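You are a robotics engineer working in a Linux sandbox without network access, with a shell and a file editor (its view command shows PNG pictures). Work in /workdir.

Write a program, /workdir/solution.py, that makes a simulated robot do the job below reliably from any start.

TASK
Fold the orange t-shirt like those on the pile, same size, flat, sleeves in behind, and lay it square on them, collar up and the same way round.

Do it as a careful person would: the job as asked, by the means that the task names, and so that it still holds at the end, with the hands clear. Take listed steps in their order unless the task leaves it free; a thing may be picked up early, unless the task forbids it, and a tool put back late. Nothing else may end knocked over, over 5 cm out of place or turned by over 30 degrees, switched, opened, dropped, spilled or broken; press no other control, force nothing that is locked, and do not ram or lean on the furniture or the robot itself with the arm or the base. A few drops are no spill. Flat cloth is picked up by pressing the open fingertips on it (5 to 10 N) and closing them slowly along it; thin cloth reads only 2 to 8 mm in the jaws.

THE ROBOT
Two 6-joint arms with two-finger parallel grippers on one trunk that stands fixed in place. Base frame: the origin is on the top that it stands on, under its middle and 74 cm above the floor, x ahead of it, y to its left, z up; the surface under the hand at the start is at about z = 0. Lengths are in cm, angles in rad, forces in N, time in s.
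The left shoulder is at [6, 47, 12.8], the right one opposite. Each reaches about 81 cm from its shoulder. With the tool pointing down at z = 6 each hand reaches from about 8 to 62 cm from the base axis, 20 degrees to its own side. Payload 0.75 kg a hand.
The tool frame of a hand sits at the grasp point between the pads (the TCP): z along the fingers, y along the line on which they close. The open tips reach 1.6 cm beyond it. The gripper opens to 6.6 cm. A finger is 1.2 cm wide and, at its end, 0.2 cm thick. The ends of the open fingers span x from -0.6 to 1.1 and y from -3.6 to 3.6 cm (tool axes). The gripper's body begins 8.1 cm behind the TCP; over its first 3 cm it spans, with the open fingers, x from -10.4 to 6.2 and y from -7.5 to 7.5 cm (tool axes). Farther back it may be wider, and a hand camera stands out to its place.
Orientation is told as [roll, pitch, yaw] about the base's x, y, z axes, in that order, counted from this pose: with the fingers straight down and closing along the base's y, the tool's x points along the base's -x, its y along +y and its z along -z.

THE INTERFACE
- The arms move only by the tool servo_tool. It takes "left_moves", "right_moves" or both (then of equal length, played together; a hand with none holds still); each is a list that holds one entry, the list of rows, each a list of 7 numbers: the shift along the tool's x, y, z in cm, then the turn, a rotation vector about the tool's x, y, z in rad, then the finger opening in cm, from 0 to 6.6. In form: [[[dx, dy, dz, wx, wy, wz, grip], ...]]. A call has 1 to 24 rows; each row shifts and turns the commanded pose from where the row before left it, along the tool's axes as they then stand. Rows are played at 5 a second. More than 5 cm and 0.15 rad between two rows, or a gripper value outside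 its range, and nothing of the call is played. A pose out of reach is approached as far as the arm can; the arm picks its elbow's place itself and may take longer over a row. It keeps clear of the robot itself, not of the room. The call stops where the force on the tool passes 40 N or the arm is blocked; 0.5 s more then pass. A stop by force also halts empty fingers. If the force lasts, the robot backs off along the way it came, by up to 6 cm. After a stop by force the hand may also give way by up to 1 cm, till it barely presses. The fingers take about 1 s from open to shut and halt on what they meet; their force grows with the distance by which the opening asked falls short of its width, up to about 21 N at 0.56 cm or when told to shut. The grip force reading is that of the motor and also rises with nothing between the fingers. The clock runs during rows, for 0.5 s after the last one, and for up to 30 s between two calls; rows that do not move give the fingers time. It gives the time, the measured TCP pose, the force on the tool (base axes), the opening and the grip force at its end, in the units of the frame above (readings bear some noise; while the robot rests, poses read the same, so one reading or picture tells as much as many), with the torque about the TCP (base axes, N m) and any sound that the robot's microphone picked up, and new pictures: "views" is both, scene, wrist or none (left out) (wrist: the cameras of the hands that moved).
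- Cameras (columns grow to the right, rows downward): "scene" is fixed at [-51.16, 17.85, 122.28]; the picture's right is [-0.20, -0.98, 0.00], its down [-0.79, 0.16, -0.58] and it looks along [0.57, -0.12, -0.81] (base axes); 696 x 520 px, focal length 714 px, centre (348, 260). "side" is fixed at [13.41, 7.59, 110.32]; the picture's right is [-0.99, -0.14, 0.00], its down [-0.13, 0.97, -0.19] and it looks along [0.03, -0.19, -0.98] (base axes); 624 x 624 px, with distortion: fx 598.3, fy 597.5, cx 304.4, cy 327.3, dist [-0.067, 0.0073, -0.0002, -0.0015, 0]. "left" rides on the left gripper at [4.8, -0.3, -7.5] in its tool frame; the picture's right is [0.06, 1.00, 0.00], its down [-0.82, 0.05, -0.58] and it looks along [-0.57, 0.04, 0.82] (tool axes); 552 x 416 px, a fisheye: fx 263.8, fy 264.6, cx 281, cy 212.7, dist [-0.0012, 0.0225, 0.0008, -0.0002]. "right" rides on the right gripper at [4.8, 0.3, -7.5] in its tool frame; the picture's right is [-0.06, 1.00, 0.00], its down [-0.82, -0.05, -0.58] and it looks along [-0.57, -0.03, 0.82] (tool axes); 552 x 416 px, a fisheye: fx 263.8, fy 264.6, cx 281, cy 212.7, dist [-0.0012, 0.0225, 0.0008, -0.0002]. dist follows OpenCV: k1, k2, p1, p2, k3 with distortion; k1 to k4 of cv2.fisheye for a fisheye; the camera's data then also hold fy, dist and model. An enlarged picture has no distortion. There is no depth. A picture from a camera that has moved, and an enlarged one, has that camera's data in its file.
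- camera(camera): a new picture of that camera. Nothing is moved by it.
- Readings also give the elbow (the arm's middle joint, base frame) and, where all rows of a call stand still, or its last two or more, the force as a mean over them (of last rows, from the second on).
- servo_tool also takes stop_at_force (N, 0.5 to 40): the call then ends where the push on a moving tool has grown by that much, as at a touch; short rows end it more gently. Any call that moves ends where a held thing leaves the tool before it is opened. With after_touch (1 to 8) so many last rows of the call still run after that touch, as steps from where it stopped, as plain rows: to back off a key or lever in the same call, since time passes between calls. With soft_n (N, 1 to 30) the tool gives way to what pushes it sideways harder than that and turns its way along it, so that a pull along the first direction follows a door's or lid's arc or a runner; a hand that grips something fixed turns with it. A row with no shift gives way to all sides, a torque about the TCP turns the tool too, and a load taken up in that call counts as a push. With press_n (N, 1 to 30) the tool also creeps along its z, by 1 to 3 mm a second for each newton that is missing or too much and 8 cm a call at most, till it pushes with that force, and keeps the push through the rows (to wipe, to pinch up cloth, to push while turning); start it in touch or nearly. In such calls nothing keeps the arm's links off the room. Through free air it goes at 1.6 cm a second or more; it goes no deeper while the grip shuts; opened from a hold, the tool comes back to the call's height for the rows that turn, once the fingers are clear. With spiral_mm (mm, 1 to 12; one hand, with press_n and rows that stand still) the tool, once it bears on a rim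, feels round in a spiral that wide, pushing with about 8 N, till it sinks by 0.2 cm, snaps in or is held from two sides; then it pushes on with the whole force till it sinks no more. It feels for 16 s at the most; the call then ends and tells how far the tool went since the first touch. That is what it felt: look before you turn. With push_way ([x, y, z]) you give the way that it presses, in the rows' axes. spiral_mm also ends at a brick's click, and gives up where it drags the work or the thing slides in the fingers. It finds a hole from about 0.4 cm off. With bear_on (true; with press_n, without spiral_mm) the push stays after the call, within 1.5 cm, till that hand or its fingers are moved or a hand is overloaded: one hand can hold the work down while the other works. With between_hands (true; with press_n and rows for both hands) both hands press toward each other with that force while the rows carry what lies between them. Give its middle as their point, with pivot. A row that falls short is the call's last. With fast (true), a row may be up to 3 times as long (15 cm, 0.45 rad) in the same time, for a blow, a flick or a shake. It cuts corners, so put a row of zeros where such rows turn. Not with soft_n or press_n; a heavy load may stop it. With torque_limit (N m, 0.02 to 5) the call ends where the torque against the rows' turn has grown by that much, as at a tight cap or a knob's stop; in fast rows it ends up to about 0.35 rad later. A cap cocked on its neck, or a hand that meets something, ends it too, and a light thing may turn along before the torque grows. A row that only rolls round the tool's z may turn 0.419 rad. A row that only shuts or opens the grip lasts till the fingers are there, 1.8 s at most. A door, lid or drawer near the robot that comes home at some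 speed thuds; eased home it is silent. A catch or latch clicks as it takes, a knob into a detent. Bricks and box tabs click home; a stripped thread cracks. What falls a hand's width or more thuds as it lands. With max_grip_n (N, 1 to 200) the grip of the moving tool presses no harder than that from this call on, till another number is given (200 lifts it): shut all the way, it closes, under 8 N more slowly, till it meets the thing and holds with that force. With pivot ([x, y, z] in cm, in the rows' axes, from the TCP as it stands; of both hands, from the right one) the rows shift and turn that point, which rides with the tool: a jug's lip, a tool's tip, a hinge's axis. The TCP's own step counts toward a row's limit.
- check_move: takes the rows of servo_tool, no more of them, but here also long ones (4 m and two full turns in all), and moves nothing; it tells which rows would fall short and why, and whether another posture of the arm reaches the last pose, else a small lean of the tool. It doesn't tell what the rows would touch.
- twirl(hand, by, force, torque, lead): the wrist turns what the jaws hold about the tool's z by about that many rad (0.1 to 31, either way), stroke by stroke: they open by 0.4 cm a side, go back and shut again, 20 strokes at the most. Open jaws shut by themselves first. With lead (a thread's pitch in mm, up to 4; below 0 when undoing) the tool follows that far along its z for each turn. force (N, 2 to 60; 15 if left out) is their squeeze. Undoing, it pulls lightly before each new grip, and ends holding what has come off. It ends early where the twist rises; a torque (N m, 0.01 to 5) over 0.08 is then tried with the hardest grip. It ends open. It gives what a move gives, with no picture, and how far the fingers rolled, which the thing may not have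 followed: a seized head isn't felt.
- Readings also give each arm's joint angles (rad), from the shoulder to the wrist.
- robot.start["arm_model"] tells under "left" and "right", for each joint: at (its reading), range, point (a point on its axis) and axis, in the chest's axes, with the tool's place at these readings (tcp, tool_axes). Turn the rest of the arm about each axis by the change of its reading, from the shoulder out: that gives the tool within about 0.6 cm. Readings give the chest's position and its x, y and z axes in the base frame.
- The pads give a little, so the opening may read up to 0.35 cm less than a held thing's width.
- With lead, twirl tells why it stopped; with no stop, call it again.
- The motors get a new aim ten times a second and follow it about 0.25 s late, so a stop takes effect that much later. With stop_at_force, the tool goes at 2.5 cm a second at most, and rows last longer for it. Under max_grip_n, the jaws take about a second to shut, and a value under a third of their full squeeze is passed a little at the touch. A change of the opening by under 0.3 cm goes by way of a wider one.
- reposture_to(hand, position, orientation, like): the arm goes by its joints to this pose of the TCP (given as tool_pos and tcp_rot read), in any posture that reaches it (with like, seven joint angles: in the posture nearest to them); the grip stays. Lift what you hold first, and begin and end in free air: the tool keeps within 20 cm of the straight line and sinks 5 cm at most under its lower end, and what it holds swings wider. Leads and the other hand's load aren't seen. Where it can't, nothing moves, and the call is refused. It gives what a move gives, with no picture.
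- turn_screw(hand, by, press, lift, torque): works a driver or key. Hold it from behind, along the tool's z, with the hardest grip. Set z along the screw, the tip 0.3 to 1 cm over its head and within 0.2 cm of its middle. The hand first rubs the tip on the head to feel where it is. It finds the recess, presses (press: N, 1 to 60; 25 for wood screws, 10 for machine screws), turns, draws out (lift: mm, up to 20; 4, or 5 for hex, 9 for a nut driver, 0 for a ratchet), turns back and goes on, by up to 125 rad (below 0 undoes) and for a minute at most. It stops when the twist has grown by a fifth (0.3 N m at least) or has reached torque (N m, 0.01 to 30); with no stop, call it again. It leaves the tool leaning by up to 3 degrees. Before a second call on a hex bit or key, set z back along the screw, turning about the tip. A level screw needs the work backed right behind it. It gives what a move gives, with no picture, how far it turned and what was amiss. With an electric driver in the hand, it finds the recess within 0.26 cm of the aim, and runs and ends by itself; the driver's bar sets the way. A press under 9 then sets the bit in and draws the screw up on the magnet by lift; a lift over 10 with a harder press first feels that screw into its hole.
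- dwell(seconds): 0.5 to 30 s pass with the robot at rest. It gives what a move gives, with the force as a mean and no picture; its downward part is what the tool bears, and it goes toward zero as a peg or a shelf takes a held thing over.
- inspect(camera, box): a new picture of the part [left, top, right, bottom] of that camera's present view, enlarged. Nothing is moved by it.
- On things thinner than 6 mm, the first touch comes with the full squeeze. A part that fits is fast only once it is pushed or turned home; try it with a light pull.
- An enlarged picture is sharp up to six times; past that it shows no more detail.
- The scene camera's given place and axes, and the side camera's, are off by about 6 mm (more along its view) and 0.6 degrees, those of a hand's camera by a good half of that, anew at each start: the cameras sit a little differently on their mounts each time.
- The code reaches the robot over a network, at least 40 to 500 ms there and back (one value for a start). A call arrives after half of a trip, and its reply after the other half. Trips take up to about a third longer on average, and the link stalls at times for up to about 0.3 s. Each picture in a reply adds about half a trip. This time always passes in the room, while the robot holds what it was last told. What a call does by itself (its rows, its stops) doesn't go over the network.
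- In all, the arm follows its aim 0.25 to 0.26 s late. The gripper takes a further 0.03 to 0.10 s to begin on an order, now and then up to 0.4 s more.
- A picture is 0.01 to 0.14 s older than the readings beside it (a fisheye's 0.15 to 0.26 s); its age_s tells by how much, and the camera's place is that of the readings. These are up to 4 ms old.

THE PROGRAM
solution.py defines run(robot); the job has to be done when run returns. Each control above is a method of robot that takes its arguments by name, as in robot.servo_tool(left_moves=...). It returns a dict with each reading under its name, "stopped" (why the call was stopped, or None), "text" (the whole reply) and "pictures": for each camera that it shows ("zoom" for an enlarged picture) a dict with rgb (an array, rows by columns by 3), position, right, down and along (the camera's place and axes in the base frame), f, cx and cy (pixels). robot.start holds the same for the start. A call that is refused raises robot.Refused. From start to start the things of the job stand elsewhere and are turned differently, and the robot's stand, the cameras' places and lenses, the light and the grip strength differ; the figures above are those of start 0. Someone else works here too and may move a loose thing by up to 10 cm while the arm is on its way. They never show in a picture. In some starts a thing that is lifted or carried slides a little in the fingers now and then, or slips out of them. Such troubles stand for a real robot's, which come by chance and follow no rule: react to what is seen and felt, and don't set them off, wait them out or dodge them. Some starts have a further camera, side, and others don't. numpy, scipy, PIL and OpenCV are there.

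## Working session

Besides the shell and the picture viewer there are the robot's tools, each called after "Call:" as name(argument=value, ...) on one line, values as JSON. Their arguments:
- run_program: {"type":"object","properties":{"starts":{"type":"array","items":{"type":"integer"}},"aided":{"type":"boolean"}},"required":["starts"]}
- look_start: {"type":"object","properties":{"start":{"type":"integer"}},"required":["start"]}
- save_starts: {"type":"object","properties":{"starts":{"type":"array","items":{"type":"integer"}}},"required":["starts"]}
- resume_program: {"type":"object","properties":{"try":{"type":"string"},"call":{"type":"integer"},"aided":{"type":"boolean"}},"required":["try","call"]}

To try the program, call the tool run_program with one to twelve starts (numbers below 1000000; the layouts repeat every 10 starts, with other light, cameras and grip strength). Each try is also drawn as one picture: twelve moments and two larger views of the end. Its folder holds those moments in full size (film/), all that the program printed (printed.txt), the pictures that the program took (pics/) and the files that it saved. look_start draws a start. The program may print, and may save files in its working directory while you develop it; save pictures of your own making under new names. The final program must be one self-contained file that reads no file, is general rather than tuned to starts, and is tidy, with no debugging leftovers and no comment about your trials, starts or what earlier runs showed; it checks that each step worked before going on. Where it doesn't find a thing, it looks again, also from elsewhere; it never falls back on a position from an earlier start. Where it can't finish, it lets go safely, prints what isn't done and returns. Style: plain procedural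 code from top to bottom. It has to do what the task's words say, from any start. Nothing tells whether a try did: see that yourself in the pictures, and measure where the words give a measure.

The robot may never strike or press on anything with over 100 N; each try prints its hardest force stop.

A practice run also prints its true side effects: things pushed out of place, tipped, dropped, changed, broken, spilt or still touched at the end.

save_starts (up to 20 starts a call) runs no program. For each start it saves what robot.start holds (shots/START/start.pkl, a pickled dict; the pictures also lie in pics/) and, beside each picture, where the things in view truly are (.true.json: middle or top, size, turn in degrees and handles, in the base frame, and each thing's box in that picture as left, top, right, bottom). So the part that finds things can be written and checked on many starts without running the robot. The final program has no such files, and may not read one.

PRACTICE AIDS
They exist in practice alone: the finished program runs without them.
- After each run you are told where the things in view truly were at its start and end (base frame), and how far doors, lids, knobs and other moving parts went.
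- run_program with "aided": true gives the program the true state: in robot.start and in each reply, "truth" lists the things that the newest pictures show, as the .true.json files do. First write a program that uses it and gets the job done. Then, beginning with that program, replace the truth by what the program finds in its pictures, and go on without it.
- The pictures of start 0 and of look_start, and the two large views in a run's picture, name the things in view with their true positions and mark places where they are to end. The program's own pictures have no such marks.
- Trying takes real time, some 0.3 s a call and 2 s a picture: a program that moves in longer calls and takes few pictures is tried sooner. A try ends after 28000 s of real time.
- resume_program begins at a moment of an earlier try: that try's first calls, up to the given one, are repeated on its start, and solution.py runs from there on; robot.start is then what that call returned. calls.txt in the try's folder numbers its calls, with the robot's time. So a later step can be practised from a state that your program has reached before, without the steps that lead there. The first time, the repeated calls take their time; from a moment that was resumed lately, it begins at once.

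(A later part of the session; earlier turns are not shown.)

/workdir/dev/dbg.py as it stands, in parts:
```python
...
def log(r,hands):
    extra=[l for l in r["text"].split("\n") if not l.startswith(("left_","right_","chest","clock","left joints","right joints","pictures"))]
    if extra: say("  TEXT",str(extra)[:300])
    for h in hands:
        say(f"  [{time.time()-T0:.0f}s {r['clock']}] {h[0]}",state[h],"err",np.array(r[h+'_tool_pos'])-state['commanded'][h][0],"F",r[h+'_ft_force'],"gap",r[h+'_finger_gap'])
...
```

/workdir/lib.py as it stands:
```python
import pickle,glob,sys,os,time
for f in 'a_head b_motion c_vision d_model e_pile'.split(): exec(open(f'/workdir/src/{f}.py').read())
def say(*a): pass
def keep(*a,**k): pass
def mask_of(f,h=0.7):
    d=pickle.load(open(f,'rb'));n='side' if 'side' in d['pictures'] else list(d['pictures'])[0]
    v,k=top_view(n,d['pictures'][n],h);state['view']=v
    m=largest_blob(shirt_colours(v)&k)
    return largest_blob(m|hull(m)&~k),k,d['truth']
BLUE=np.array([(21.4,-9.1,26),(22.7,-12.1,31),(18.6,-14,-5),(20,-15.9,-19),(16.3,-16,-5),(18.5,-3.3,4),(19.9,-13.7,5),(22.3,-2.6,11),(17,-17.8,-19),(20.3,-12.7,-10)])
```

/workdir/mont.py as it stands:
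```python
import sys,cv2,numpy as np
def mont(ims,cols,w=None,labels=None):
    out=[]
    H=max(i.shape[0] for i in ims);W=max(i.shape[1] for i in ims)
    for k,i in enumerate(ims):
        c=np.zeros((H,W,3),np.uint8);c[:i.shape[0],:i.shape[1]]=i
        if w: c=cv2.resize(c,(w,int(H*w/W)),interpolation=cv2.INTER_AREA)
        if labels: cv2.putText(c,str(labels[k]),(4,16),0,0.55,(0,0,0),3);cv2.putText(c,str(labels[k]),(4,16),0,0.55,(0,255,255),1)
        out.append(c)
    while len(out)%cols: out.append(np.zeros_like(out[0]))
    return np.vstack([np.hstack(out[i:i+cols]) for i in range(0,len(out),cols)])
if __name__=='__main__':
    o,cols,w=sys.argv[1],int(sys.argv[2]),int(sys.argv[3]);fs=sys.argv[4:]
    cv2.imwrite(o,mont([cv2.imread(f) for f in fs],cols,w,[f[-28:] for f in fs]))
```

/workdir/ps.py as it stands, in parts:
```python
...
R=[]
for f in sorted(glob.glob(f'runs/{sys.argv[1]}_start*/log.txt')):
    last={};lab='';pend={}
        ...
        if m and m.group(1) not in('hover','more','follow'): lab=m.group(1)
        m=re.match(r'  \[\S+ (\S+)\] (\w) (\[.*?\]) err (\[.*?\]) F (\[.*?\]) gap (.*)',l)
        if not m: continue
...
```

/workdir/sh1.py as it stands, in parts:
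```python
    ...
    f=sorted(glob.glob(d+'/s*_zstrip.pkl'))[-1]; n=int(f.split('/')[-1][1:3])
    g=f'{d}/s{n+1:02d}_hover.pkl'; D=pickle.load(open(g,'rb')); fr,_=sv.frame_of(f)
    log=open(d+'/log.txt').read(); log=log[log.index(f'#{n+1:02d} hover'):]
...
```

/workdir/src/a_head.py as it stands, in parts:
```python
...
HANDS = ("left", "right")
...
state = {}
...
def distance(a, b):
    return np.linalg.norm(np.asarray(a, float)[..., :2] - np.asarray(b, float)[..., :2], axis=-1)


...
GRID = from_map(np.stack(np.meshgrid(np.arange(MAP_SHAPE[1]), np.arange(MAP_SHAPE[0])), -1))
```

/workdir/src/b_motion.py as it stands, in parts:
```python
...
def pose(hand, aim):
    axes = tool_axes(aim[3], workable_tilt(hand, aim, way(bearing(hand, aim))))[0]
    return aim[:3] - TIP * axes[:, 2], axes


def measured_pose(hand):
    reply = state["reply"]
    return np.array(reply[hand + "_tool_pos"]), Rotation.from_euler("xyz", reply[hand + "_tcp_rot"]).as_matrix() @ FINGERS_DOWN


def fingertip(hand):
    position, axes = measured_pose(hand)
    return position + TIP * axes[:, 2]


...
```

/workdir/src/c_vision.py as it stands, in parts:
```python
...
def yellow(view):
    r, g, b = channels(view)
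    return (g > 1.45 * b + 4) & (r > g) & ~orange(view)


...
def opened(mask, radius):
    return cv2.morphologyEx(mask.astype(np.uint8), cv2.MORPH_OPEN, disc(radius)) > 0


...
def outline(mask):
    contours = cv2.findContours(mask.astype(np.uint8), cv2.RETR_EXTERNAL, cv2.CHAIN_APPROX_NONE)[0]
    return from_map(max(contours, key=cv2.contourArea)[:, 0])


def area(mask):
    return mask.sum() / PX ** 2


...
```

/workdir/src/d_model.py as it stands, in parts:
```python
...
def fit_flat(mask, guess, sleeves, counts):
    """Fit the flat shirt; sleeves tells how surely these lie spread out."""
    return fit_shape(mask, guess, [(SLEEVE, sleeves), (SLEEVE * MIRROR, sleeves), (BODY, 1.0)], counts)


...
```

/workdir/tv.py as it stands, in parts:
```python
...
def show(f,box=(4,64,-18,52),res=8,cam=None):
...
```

View /workdir/v/a.png

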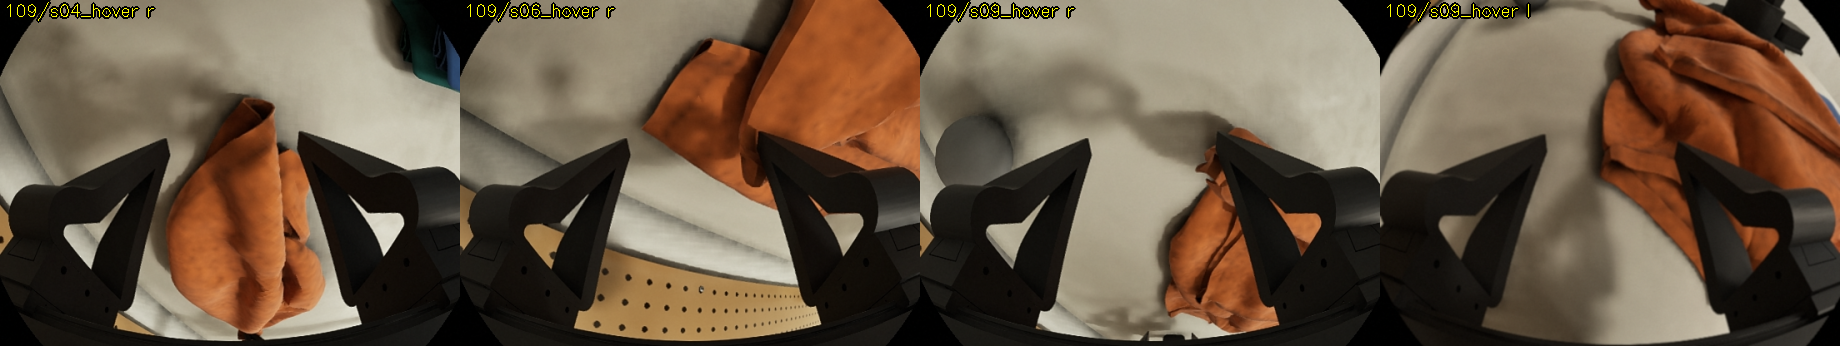

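```bash
cd /workdir && cat > dr.py <<'E'
import re,glob,sys,numpy as np,pickle,os
from lib import *
for f in sorted(glob.glob(f'runs/{sys.argv[1]}_start*/log.txt')):
    L=open(f).read().split('\n');out=[]
    for i,l in enumerate(L):
        if re.match(r'#\d+ hover',l):
            D=pickle.load(open(os.path.dirname(f)+'/s'+l[1:].split()[0]+'_hover.pkl','rb'));state['reply']=D['reply']
            for k in L[i-len(D['spots']):i]:
                m=re.match(r'  \[\S+ (\S+)\] (\w) (\[.*?\]) err (\[.*?\]) F (\[.*?\]) gap (.*)',k)
                if not m: continue
                h=m.group(2);a,e,F=[np.array(eval(m.group(j))) for j in(3,4,5)];hand='left' if h=='l' else 'right'
                r=np.hypot(a[0]-6,a[1]-(47 if h=='l' else -47))
                rot=np.degrees(Rotation.from_matrix(measured_pose(hand)[1]@pose(hand,a)[1].T).as_rotvec())
                if r>38: out.append(f"{float(m.group(1)):.0f}{h}{r:.0f}:{e[2]}"+(str(np.round(rot).astype(int).tolist()).replace(' ','') if len(sys.argv)>2 else ''))
    if len(sys.argv)<3 or sys.argv[2] in f: print(f[14:-8],*out)
E
python3 dr.py 016; python3 dr.py 016 t100
```

```text
100 30r58:-0.3 50r63:-0.5 84l46:0.3 84r57:-0.2 116l44:-0.5 154l51:-0.4 176r66:-1.3 207l63:-0.4 230r62:-0.6 248r70:-0.7 278l64:0.8 297r59:1.9 322l52:1.3 335l52:1.5 349l52:1.3 362l52:1.3 387l46:1.0 387r57:2.1 401l45:1.0 401r57:2.0 415l45:1.5 415r57:1.9 429l45:1.6 429r57:1.8
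101 29r57:-0.6 54r65:-0.5 79l45:-0.2 79r58:-0.1 114l46:-0.3 162l52:-0.0 184r64:-1.3 211l66:-0.5 230r63:-1.0 248r71:-0.9 284l50:0.6 293l50:0.4 312r61:0.4 334r57:0.1
102 24r58:-0.5 46r64:-0.5 68l47:-0.3 68r57:-0.6 99l46:-0.6 135l53:-0.3 156r66:-1.3 186l64:-1.2 202r59:-0.4 223r59:-0.5 272r63:-0.6 299l59:0.1 320r63:0.7 338r67:-0.0 360l56:0.6 360r60:0.3
103 27r57:-0.5 44r64:-1.0 71l47:-0.2 71r59:-0.7 103l47:-0.2 136l57:-0.1 157r64:-0.9 190l68:-0.6 207l68:-0.1 225r63:-0.8 272r59:-0.2 318r57:-0.1
104 27r59:-0.4 55l56:0.4 76r56:0.7 92l50:0.3 116l41:0.4 140r59:0.5 162l41:0.6 169l41:0.4 204l64:-0.4 221r61:0.8 242r70:0.8 267l53:0.8 267r63:0.8 298l43:-0.0 313l62:-0.2 331l63:-0.3 346l39:0.4 365l59:0.6 385r70:0.3 403r69:0.5 416r68:0.4
105 34r55:-0.3 50r65:-0.5 75l45:-0.1 75r59:-0.7 101l40:-0.4 135l51:-0.2 154r67:-1.0 181l65:-0.6 201r58:-0.2 249r56:-0.3 276l68:-0.8 297r58:-0.2 312l41:-0.2
106 30r56:-0.2 51r63:-0.9 76l43:-0.0 76r61:-0.8 109l47:-0.1 147l53:-0.1 193r65:-0.3 214r56:-0.8 273r60:-0.7 292r54:-0.5
107 26r60:-1.1 46r65:-0.7 72l46:-0.1 72r58:-0.8 135l50:-0.0 150r66:-1.1 174l64:-0.8 186l63:-0.8 207l62:1.2 224l49:0.5 246r71:-1.4 270l61:-0.0 291r65:0.6 313l57:-0.2
108 26r55:-0.5 47r63:-0.4 77l46:-0.2 77r58:-0.4 112l48:-0.6 146l58:-0.4 165r65:-1.4 189r64:0.2 213r63:0.1 270r58:-0.4 296r59:-0.6
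109 26r58:-1.0 47r64:-1.1 73l69:-0.4 83l68:-0.8 95l49:0.5
112 28r56:-0.6 50r65:-0.3 77l45:0.0 77r59:-1.0 107l49:-0.4 137l53:-0.3 157r63:-1.4 185l66:-0.5 195l66:-0.8 213r65:-0.7 238l48:-0.0 257r65:-0.6 288l47:0.1 288r64:-0.2 319l46:-0.4 353l51:-0.1 365l51:-0.1 377l51:-0.0 393r64:-1.2
113 22r56:-0.2 42r66:-0.5 64l45:-0.2 64r59:-1.0 94l50:-0.4 127l56:-0.1 149l61:-0.4 158l62:-0.4 176r58:-0.7 191l49:0.5 217l42:0.8 217r66:-1.1 247l49:0.6 262l63:1.1 295l56:0.8 307l56:0.8 322r60:-1.4
100 30r58:-0.3[-1,-1,0] 50r63:-0.5[-1,-1,0] 84l46:0.3[0,0,0] 84r57:-0.2[-1,-1,0] 116l44:-0.5[0,-1,0] 154l51:-0.4[0,0,0] 176r66:-1.3[-1,0,0] 207l63:-0.4[0,0,0] 230r62:-0.6[0,-1,0] 248r70:-0.7[-1,0,0] 278l64:0.8[0,0,0] 297r59:1.9[2,-1,0] 322l52:1.3[-1,-1,0] 335l52:1.5[-1,-1,0] 349l52:1.3[-1,-1,0] 362l52:1.3[-1,-1,0] 387l46:1.0[-1,-1,-1] 387r57:2.1[2,-1,0] 401l45:1.0[-1,-1,0] 401r57:2.0[2,-1,0] 415l45:1.5[-1,-1,-1] 415r57:1.9[2,-1,0] 429l45:1.6[-1,-1,0] 429r57:1.8[2,-1,0]
```

```bash
cd /workdir && for s in 100 101 102 103 105 106 107 108 112 113; do echo "== $s"; awk '/^flat/{f=1} f{print} /^strip/{exit}' runs/016_start$s/log.txt | grep "^flat\|^pinched\|^shifted\|^strip" | tr -d ',' | sed 's/pinched at/P/;s/shifted/S/' | awk '/^P/{printf "%s ",$0;next}{print}' | cut -c1-170; done
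```

```text
== 100
flat [32.2 17.8 157.4] 54.1
P [5.7 14.9] [-17.8 16.2] line 8.7 S [32.3 16.9 159.4] 25.6 [7.0 7.8 8.5 9.0 9.1 9.2 9.0 8.8 8.4 8.1 7.7]
P [6.2 -19.7] line -8.4 S [32.4 17.3 159.7] [-14.9 -13.3 -11.6 -10.3 -10.0 -9.8 -9.6 -9.6 -9.6 -9.6 -9.8]
P [-16.0 -12.8] line -8.9 S [32.4 17.3 159.6] [-10.1 -10.8 -11.0 -10.9 -10.8 -10.7 -10.5 -10.1 -10.0 -9.9 -9.9]
strip [17.0 18.5 19.2 19.9 20.0 19.9 19.5 19.0 18.4 18.1 17.6] -0.1
== 101
flat [32.0 16.5 154.9] 47.6
P [5.9 17.2] [-19.4 15.7] line 8.8 S [32.0 16.1 155.4] 28.3 [10.4 10.3 10.1 9.8 9.7 9.5 8.9 8.5 8.4 8.4 8.3]
P [6.1 -19.6] line -8.4 S [31.9 15.9 157.1] [-11.2 -11.0 -11.0 -10.5 -10.2 -9.9 -9.5 -9.0 -9.1 -9.1 -9.5]
P [-15.8 -10.4] line -7.8 S [32.0 16.2 158.3] [-8.3 -8.1 -8.8 -9.1 -9.4 -9.4 -9.3 -9.1 -9.2 -9.2 -9.4]
strip [18.8 18.2 18.6 18.9 19.1 19.0 18.3 17.7 17.5 17.4 17.3] 0.5
== 102
flat [30.7 14.1 152.4] 57.3
P [5.8 14.1] [-18.6 15.6] line 8.7 S [30.1 13.2 153.6] 30.5 [5.8 6.3 6.8 7.6 8.1 8.3 8.3 8.2 8.0 7.9 7.8]
P [6.1 -18.2] line -8.6 S [30.4 13.7 154.4] [-14.3 -12.3 -10.4 -9.9 -9.5 -9.3 -9.1 -8.8 -8.7 -8.7 -8.6]
P [-15.7 -12.1] line -9.0 S [30.4 13.7 154.4] [-10.4 -10.2 -10.2 -10.3 -10.3 -9.7 -9.4 -9.1 -8.9 -8.8 -8.7]
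strip [16.4 16.5 16.8 17.9 18.1 18.1 17.9 17.5 17.0 16.7 16.3] -2.2
== 103
flat [31.7 11.8 145.4] 47.3
P [5.7 16.2] [-20.3 16.3] line 8.6 S [31.4 11.3 146.9] 32.3 [8.6 9.1 9.5 9.5 9.5 9.5 9.3 9.0 8.8 8.6 8.5]
P [6.2 -18.2] line -8.1 S [31.5 11.4 148.7] [-14.1 -13.2 -11.2 -9.3 -8.0 -8.1 -7.7 -7.5 -7.3 -7.8 -7.5]
P [-15.7 -13.0] line -8.1 S [31.5 11.4 148.8] [-10.2 -9.8 -8.9 -8.7 -8.5 -8.3 -8.0 -7.8 -7.4 -7.9 -7.5]
strip [18.4 18.7 18.3 18.2 18.1 17.8 17.5 16.9 16.3 16.5 15.9] -1.4
== 105
flat [32.7 22.2 150.4] 50.6
P [5.8 16.6] [-18.6 16.9] line 8.7 S [33.1 18.4 158.9] 34.2 [10.3 10.3 10.2 10.0 10.0 9.9 9.7 9.4 9.5 9.8 10.0]
P [6.2 -21.0] line -8.0 S [32.8 17.7 161.6] [-13.4 -11.2 -9.8 -9.6 -9.5 -9.3 -9.0 -8.7 -8.6 -8.6 -8.6]
P [-15.9 -10.9] line -7.7 S [33.0 18.1 162.9] [-9.3 -9.4 -9.5 -9.8 -9.7 -9.6 -9.4 -9.1 -8.9 -8.7 -8.6]
strip [19.7 19.7 19.7 19.9 19.7 19.6 19.1 18.5 18.2 18.0 18.0] -1.4
== 106
flat [30.9 13.3 155.2] 83.5
P [6.0 14.7] [-19.7 15.5] line 8.6 S [30.9 12.7 156.3] 36.2 [7.3 7.4 8.6 9.2 9.6 9.9 9.8 9.7 9.5 9.4 9.3]
P [5.8 -19.3] line -7.8 S [31.1 13.2 157.1] [-13.8 -13.2 -12.0 -10.4 -9.2 -7.9 -7.9 -7.9 -8.0 -8.0 -8.0]
P [-15.7 -12.6] line -8.8 S [31.1 13.2 157.1] [-10.5 -10.3 -10.5 -10.7 -9.8 -8.5 -8.4 -8.2 -8.2 -8.1 -8.0]
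strip [17.1 16.9 18.7 19.6 18.8 18.4 18.4 18.2 17.8 17.7 17.4] -2.3
== 107
flat [33.3 25.2 155.2] 59.5
P [5.9 16.6] [-18.6 17.2] line 8.7 S [33.2 18.9 163.0] 34.8 [8.6 8.7 8.7 8.7 8.7 8.8 8.6 8.3 7.7 7.5 7.6]
P [6.0 -20.9] line -8.5 S [33.1 18.6 164.4] [-11.3 -11.2 -11.0 -10.6 -10.5 -10.2 -9.9 -9.7 -9.7 -9.7 -9.7]
P [-15.8 -10.1] line -8.2 S [33.2 19.1 166.1] [-10.1 -10.0 -10.2 -10.2 -10.2 -10.1 -10.0 -9.8 -9.8 -9.7 -9.7]
strip [18.6 18.7 18.8 18.9 19.0 18.9 18.5 17.9 17.4 17.2 17.2] 0.8
== 108
flat [31.4 9.6 141.4] 44.3
P [6.2 16.0] [-19.7 16.6] line 8.7 S [30.6 8.7 143.2] 24.5 [8.5 8.5 8.7 8.9 8.9 8.9 8.7 8.6 8.4 8.4 8.6]
P [6.3 -20.9] line -8.4 S [30.7 8.8 143.5] [-11.1 -10.9 -10.5 -10.2 -9.8 -9.6 -9.1 -9.0 -8.9 -8.8 -8.7]
P [-15.6 -10.1] line -8.4 S [30.9 9.0 144.1] [-9.8 -9.9 -9.9 -9.7 -9.6 -9.5 -9.2 -9.0 -8.9 -8.8 -8.7]
strip [18.3 18.4 18.5 18.5 18.5 18.5 18.0 17.6 17.4 17.2 17.0] -1.3
== 112
flat [31.8 11.4 155.8] 58.7
P [5.9 15.5] [-17.5 15.6] line 8.7 S [31.9 11.0 155.7] 33.5 [6.6 7.3 8.6 9.7 9.8 9.6 9.4 9.2 9.1 9.1 9.1]
P [6.2 -19.3] line -8.0 S [32.0 11.3 157.4] [-13.4 -11.8 -9.4 -9.0 -8.7 -8.5 -8.5 -8.4 -8.2 -8.3 -8.3]
P [-15.8 -12.0] line -8.7 S [32.0 11.3 157.4] [-9.2 -9.2 -9.1 -9.2 -9.0 -8.7 -8.5 -8.5 -8.3 -8.3 -8.3]
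strip [15.5 16.5 17.5 18.8 18.9 18.5 18.0 17.8 17.4 17.2 17.1] -1.6
== 113
flat [32.9 10.8 152.6] 68.9
P [5.6 15.0] [-16.3 17.4] line 8.7 S [33.0 10.2 153.1] 32.9 [6.1 7.2 8.2 8.5 8.9 8.9 8.9 8.7 8.6 8.5 8.2]
P [5.8 -20.0] line -8.2 S [32.9 10.1 155.1] [-15.5 -14.1 -12.5 -10.8 -9.7 -9.4 -9.3 -9.0 -9.0 -9.2 -9.3]
P [-16.0 -13.8] line -9.0 S [32.9 10.1 154.9] [-9.8 -9.9 -10.3 -10.3 -10.1 -9.6 -9.4 -9.2 -9.1 -9.2 -9.2]
strip [15.6 17.0 18.4 18.8 18.9 18.7 18.6 18.1 17.8 17.7 17.5] -2.5
```

```bash
cd /workdir && BOX="(-25,25,-19,19)" python3 sv.py 9 5 $(for s in 100 102 106 107 108 113; do ls runs/016_start$s/s1*_{flat,side}.pkl | sort; done)
```

```text
(no output)
```

View /workdir/v/a.png

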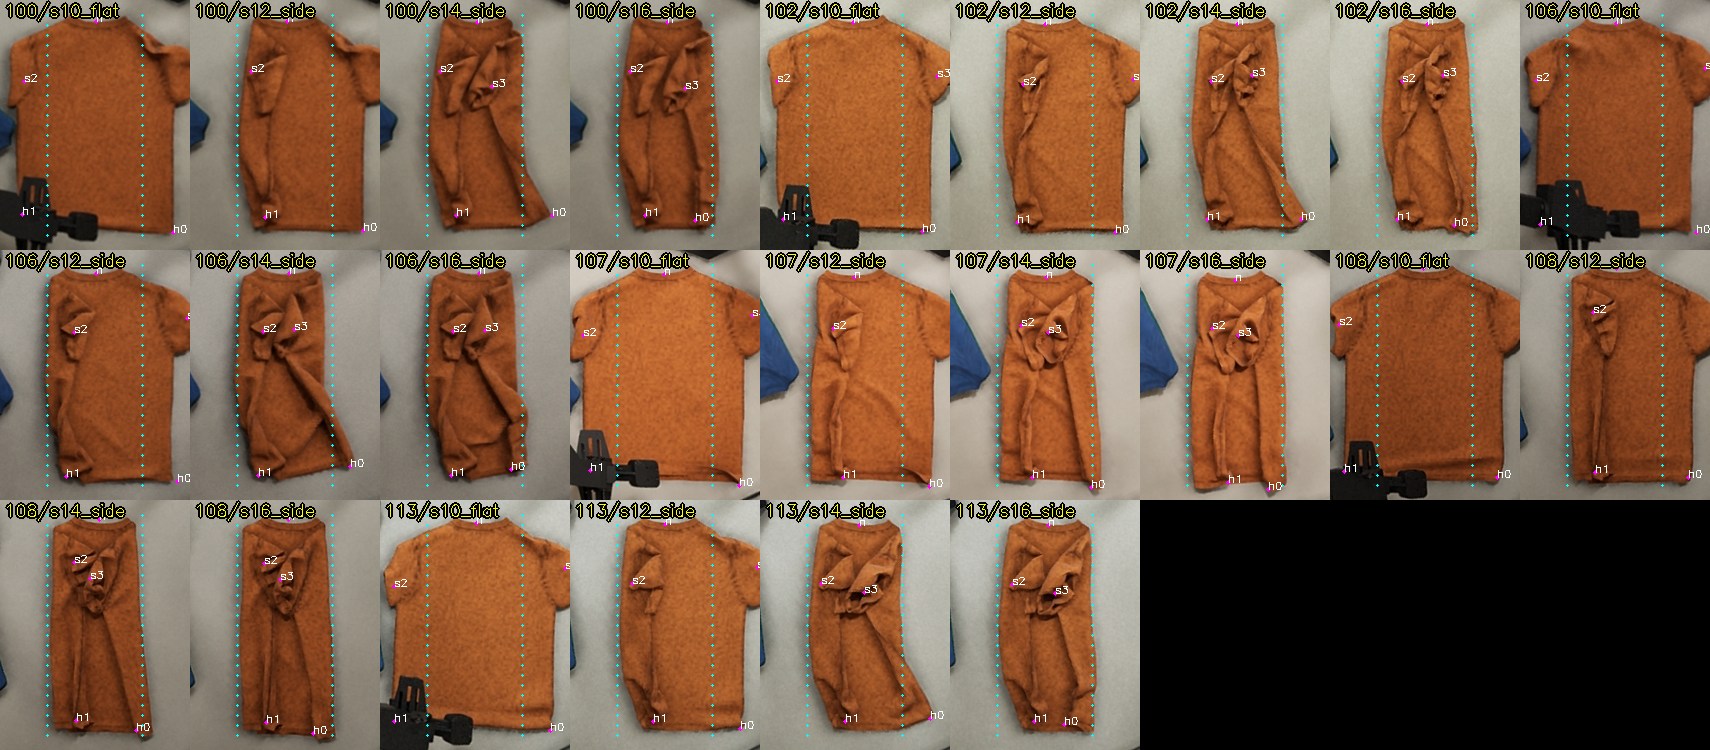

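```bash
cd /workdir && cat > dg.py <<'E'
from lib import *
from tv import show,mont
names=['h0','h1','s2','s3','n'];ims=[];Ls=[];std=[]
for f in sorted(glob.glob(f'runs/{sys.argv[1]}_start*/s*_diag.pkl')):
    D=pickle.load(open(f,'rb'));state['reply']=D['reply'];m,k,t=mask_of(f)
    if not t: continue
    P=np.array(t['own_corners']+[t['neck']])[:,:2];H=[fingertip(h) for h in HANDS]
    lab=[names[np.argmin(distance(P,h))] for h in H];span=distance(*H)
    beyond=GRID[...,0]>37
    fits=[fit_flat(m,np.array([33,GRID[m].mean(0)[1],a]),1.0,beyond) for a in(45,-45)]
    if lab==['s3','h1'] and 's05' in f: std.append([span,*fits[0][0][2:],fits[0][1],fits[1][1]]);continue
    o=outline(m);o=o[o[:,0]>38];T=[o[np.argmax(o@[1,.6*s])] for s in(1,-1)]
    print(f[5:8],f[14:-9],lab,round(span),[(round(a[2]),round(b)) for a,b in fits],'tips',[(names[np.argmin(distance(P,p))],round(distance(P,p).min())) for p in T],'print',round(area(opened(yellow(state['view']),.6)&m)))
    im=show(f,box=(24,62,-22,38),res=4)
    for p in T: cv2.circle(im,(int((38-p[1])*4),int((62-p[0])*4)),4,(0,255,0),1)
    ims.append(im);Ls.append(f[6:8]+' '+f[14:-9])
print(len(std),np.percentile(std,[0,10,50,90,100],axis=0).round().T)
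cv2.imwrite('v/a.png',mont(ims,7,None,Ls))
E
python3 dg.py '01[1-6]'
```

```text
Traceback (most recent call last):
  File "/workdir/dg.py", line 7, in <module>
    P=np.array(t['own_corners']+[t['neck']])[:,:2];H=[fingertip(h) for h in HANDS]
                                                      ~~~~~~~~~^^^
  File "<string>", line 39, in fingertip
  File "<string>", line 35, in measured_pose
KeyError: 'left_tool_pos'
```

View /workdir/v/a.png

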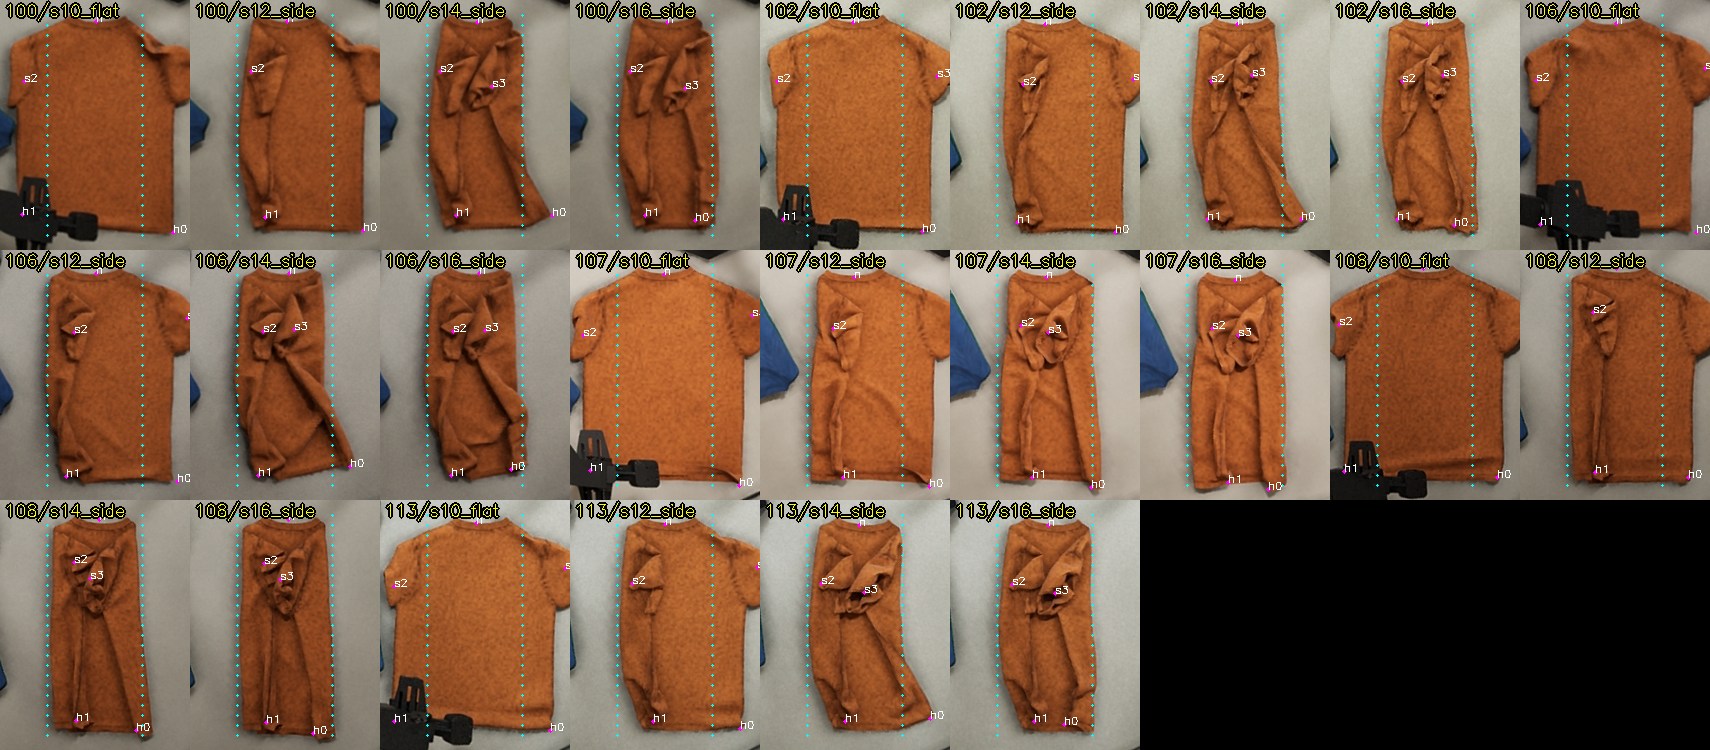

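```bash
cd /workdir && cp -r src old/src_016 && wc -l src/* dev/* && cat mk.sh && cat src/a_head.py src/b_motion.py
```

```text
   81 src/a_head.py
  122 src/b_motion.py
  133 src/c_vision.py
   67 src/d_model.py
   95 src/e_pile.py
  161 src/f_hands.py
  376 src/g_steps.py
  191 dev/base.py
   21 dev/dbg.py
   21 dev/e1.py
   11 dev/e2.py
   21 dev/e3.py
   51 dev/e4.py
  181 dev/e5.py
  167 dev/e6.py
   41 dev/e7.py
   32 dev/e8.py
   55 dev/e9.py
   86 dev/old_model.py
   13 dev/p1.py
    5 dev/v1.py
 1931 total
#!/bin/bash
cat src/a_head.py dev/dbg.py src/b_motion.py src/c_vision.py src/d_model.py src/e_pile.py src/f_hands.py src/g_steps.py $1 > solution.py
"""Spread the orange t-shirt, fold it like those on the pile and lay it on them.

Lengths are in cm and angles in degrees. A hand's aim is the vector
[fingertip x, y, z, yaw, tilt of the fingers toward x, toward y, finger opening].
"""
import re

import cv2
import numpy as np
from scipy import ndimage, optimize, stats
from scipy.spatial.transform import Rotation

HANDS = ("left", "right")
SIDES = {"left": 1, "right": -1}
SHOULDER = {"left": np.array([6.0, 47.0, 12.8]), "right": np.array([6.0, -47.0, 12.8])}
FINGERS_DOWN = np.diag([-1.0, 1.0, -1.0])
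TIP, OPEN = 1.6, 6.6
HAND_LENGTH, FOREARM, UPPER_ARM = 21.6, 30.0, 30.6
HAND_HULL = np.array([[x, side * y, -9.7] for x, y in ((-12, 3), (-3, 7.5), (3, 7.5), (6.2, 1)) for side in (1, -1)])
MAX_SPAN, MAX_WRIST_BEND, MAX_TURN = 58.0, 2.1, 0.145
WALL_X, SHELF_X, SHELF_Z = 61.5, 45.5, 65.0
MAST = np.array([[np.clip((7 - z) / 3, -16.5, 0), 0, z] for z in np.arange(2, 72, 0.5)])
PILE_TOP, ROUNDED_EDGES = 4.2, 0.9
FRONT = np.array([47.0, 7.0])
ATTEMPTS = 6

# The table is mapped from above: rows run toward -x, columns toward -y.
MAP_X, MAP_Y, MAP_SHAPE, PX = 62.0, 62.0, (350, 520), 5

state = {}


class Setback(Exception):
    """A step did not work; the shirt has to be looked at again."""


# ---------------------------------------------------------------- geometry

def unit(v):
    return np.asarray(v, float) / (np.linalg.norm(v) + 1e-9)


def way(angle):
    return np.array([np.cos(np.radians(angle)), np.sin(np.radians(angle))])


def angle_of(v):
    return float(np.degrees(np.arctan2(v[1], v[0])))


def wrap(angle, period=360):
    return (angle + period / 2) % period - period / 2


def placed(points, frame):
    """Points of a frame (x, y, angle), in table coordinates."""
    return np.asarray(points, float) @ np.array([way(frame[2]), way(frame[2] + 90)]) + frame[:2]


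def within(points, frame):
    """Table points in the coordinates of a frame (x, y, angle)."""
    return (np.asarray(points, float) - frame[:2]) @ np.array([way(frame[2]), way(frame[2] + 90)]).T


def distance(a, b):
    return np.linalg.norm(np.asarray(a, float)[..., :2] - np.asarray(b, float)[..., :2], axis=-1)


def to_map(points):
    points = np.asarray(points, float)
    return np.stack([MAP_Y - points[..., 1], MAP_X - points[..., 0]], -1) * PX - 0.5


def from_map(pixels):
    pixels = (np.asarray(pixels, float) + 0.5) / PX
    return np.stack([MAP_X - pixels[..., 1], MAP_Y - pixels[..., 0]], -1)


GRID = from_map(np.stack(np.meshgrid(np.arange(MAP_SHAPE[1]), np.arange(MAP_SHAPE[0])), -1))


# ---------------------------------------------------------------- arms

def bearing(hand, point):
    return angle_of(np.asarray(point[:2]) - SHOULDER[hand][:2])


def tool_axes(yaw, tilts):
    tilts = np.radians(np.atleast_2d(tilts))
    tilted = Rotation.from_rotvec(np.c_[tilts[:, 1], -tilts[:, 0], np.zeros(len(tilts))])
    return tilted.as_matrix() @ (Rotation.from_euler("z", yaw, degrees=True).as_matrix() @ FINGERS_DOWN)


def workable_tilt(hand, aim, direction):
    """An aim's tilt, increased in a direction until the arm reaches it and the hand clears the wall."""
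    tilts = aim[4:6] + np.arange(0, 110, 0.5)[:, None] * direction
    axes = tool_axes(aim[3], tilts)
    wrist = aim[:3] - HAND_LENGTH * axes[:, :, 2] - SHOULDER[hand]
    span, out = np.linalg.norm(wrist, axis=1), np.linalg.norm(wrist[:, :2], axis=1)
    slope = np.arctan2(out, wrist[:, 2]) + np.arccos(
        np.clip((span ** 2 + FOREARM ** 2 - UPPER_ARM ** 2) / (2 * FOREARM * span), -1, 1))
    forearm = np.c_[wrist[:, :2] * (np.sin(slope) / out)[:, None], np.cos(slope)]
    bend = np.arccos(np.clip((forearm * axes[:, :, 2]).sum(1), -1, 1))
    excess = np.max([span - MAX_SPAN, 10 * (bend - MAX_WRIST_BEND),
                     aim[0] + (axes[:, 0] @ HAND_HULL.T).max(1) - WALL_X], axis=0)
    return tilts[np.argmin(np.maximum(excess, 0))]


def pose(hand, aim):
    axes = tool_axes(aim[3], workable_tilt(hand, aim, way(bearing(hand, aim))))[0]
    return aim[:3] - TIP * axes[:, 2], axes


def measured_pose(hand):
    reply = state["reply"]
    return np.array(reply[hand + "_tool_pos"]), Rotation.from_euler("xyz", reply[hand + "_tcp_rot"]).as_matrix() @ FINGERS_DOWN


def fingertip(hand):
    position, axes = measured_pose(hand)
    return position + TIP * axes[:, 2]


def holds(hand):
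    return state[hand][6] == 0 and state["reply"][hand + "_finger_gap"] > 0.08


def take_over(robot):
    state.update(robot=robot, reply=robot.start, commanded={}, shift={hand: np.zeros(2) for hand in HANDS})
    for hand in HANDS:
        position, axes = measured_pose(hand)
        state["commanded"][hand] = position + [0, 0, 0.5], axes
        tilt = unit(axes[:2, 2]) * np.degrees(np.arccos(np.clip(-axes[2, 2], -1, 1)))
        turned = FINGERS_DOWN @ tool_axes(0, tilt)[0].T @ axes
        yaw = bearing(hand, position) + wrap(angle_of(turned[:2, 1]) - 90 - bearing(hand, position))
        state[hand] = np.array([*fingertip(hand), yaw, *tilt, min(robot.start[hand + "_finger_gap"], OPEN)])


def at(point=(None, None), z=None, yaw=None, tilt=(None, None), grip=None):
    """An aim; what is left out stays as it is."""
    return np.array([*point[:2], z, yaw, *tilt, grip], float)


def rows_between(poses, aims):
    return np.array([[*(a.T @ (q - p)), *Rotation.from_matrix(a.T @ b).as_rotvec(), np.clip(aim[6], 0, OPEN)]
                     for (p, a), (q, b), aim in zip(poses, poses[1:], aims)])


def plan(stations, step):
    """Rows that lead the hands through the stations: for each row its station, and each hand's aim, pose and row."""
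    here = {hand: (state[hand], state["commanded"][hand]) for hand in stations[0]}
    planned = []
    for station in stations:
        goals = [station]
        while goals:
            ahead = {hand: (aim, pose(hand, aim)) for hand, aim in goals.pop().items()}
            rows = {hand: rows_between([here[hand][1], ahead[hand][1]], [ahead[hand][0]])[0] for hand in here}
            parts = max(max(np.linalg.norm(row[:3]) / step, np.linalg.norm(row[3:6]) / MAX_TURN) for row in rows.values())
            parts = int(np.ceil(parts))
            if parts > 1 and max(np.abs(ahead[hand][0] - here[hand][0]).max() for hand in here) > 0.8:
                goals += [{hand: here[hand][0] + (ahead[hand][0] - here[hand][0]) * k / parts for hand in here}
                          for k in range(parts, 0, -1)]
                continue
            parts = max(parts, 1)
            planned += [(station, ahead, {hand: [*(row[:6] / parts), row[6]] for hand, row in rows.items()})] * parts
            here = ahead
    return planned


def move(paths, step=4.8, views=None, carrying=False):
    """Lead each hand of paths through its list of aims, both in step; when carrying, stop where a hand loses the cloth."""
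    stations, aims = [], {hand: state[hand] for hand in paths}
    for i in range(max(len(path) for path in paths.values())):
        asked = {hand: path[min(i, len(path) - 1)] for hand, path in paths.items()}
        aims = {hand: np.where(np.isnan(asked[hand]), aims[hand], asked[hand]) for hand in paths}
        stations.append(aims)
    planned, stops = plan(stations, step), 0
    while planned:
        call = {hand + "_moves": [[[float(v) for v in rows[hand]] for _, _, rows in planned[:24]]] for hand in paths}
        if views and len(planned) <= 24:
            call["views"] = views
        reply = state["reply"] = state["robot"].servo_tool(**call)
        halted = [hand for hand in paths if reply["stopped"] or re.search(f"(^|{hand} hand )out of reach", reply["text"], re.M)]
        last_row = re.search(r"row (\d+)", reply["stopped"] or reply["text"]) if halted else None
        done = int(np.clip(int(last_row.group(1)) if last_row else 24, 1, len(planned)))
        station, reached, _ = planned[done - 1]
        planned = planned[done:]
        for hand in paths:
            state[hand], state["commanded"][hand] = reached[hand][0].copy(), reached[hand][1]
        log(reply, paths)  #dbg
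        for hand in paths:
            if hand in halted or np.linalg.norm(fingertip(hand) - state[hand][:3]) > 6:
                state[hand][:3], state["commanded"][hand] = fingertip(hand), measured_pose(hand)
        if carrying and not all(holds(hand) for hand in paths):
            raise Setback("the cloth slipped out of the fingers")
        if halted:
            stops += 1
            if stops > 2 or "left the tool" not in (reply["stopped"] or "left the tool"):
                raise Setback(reply["stopped"] or "a hand could not reach its place")
            planned = plan(stations[[s is station for s in stations].index(True):], step)
```

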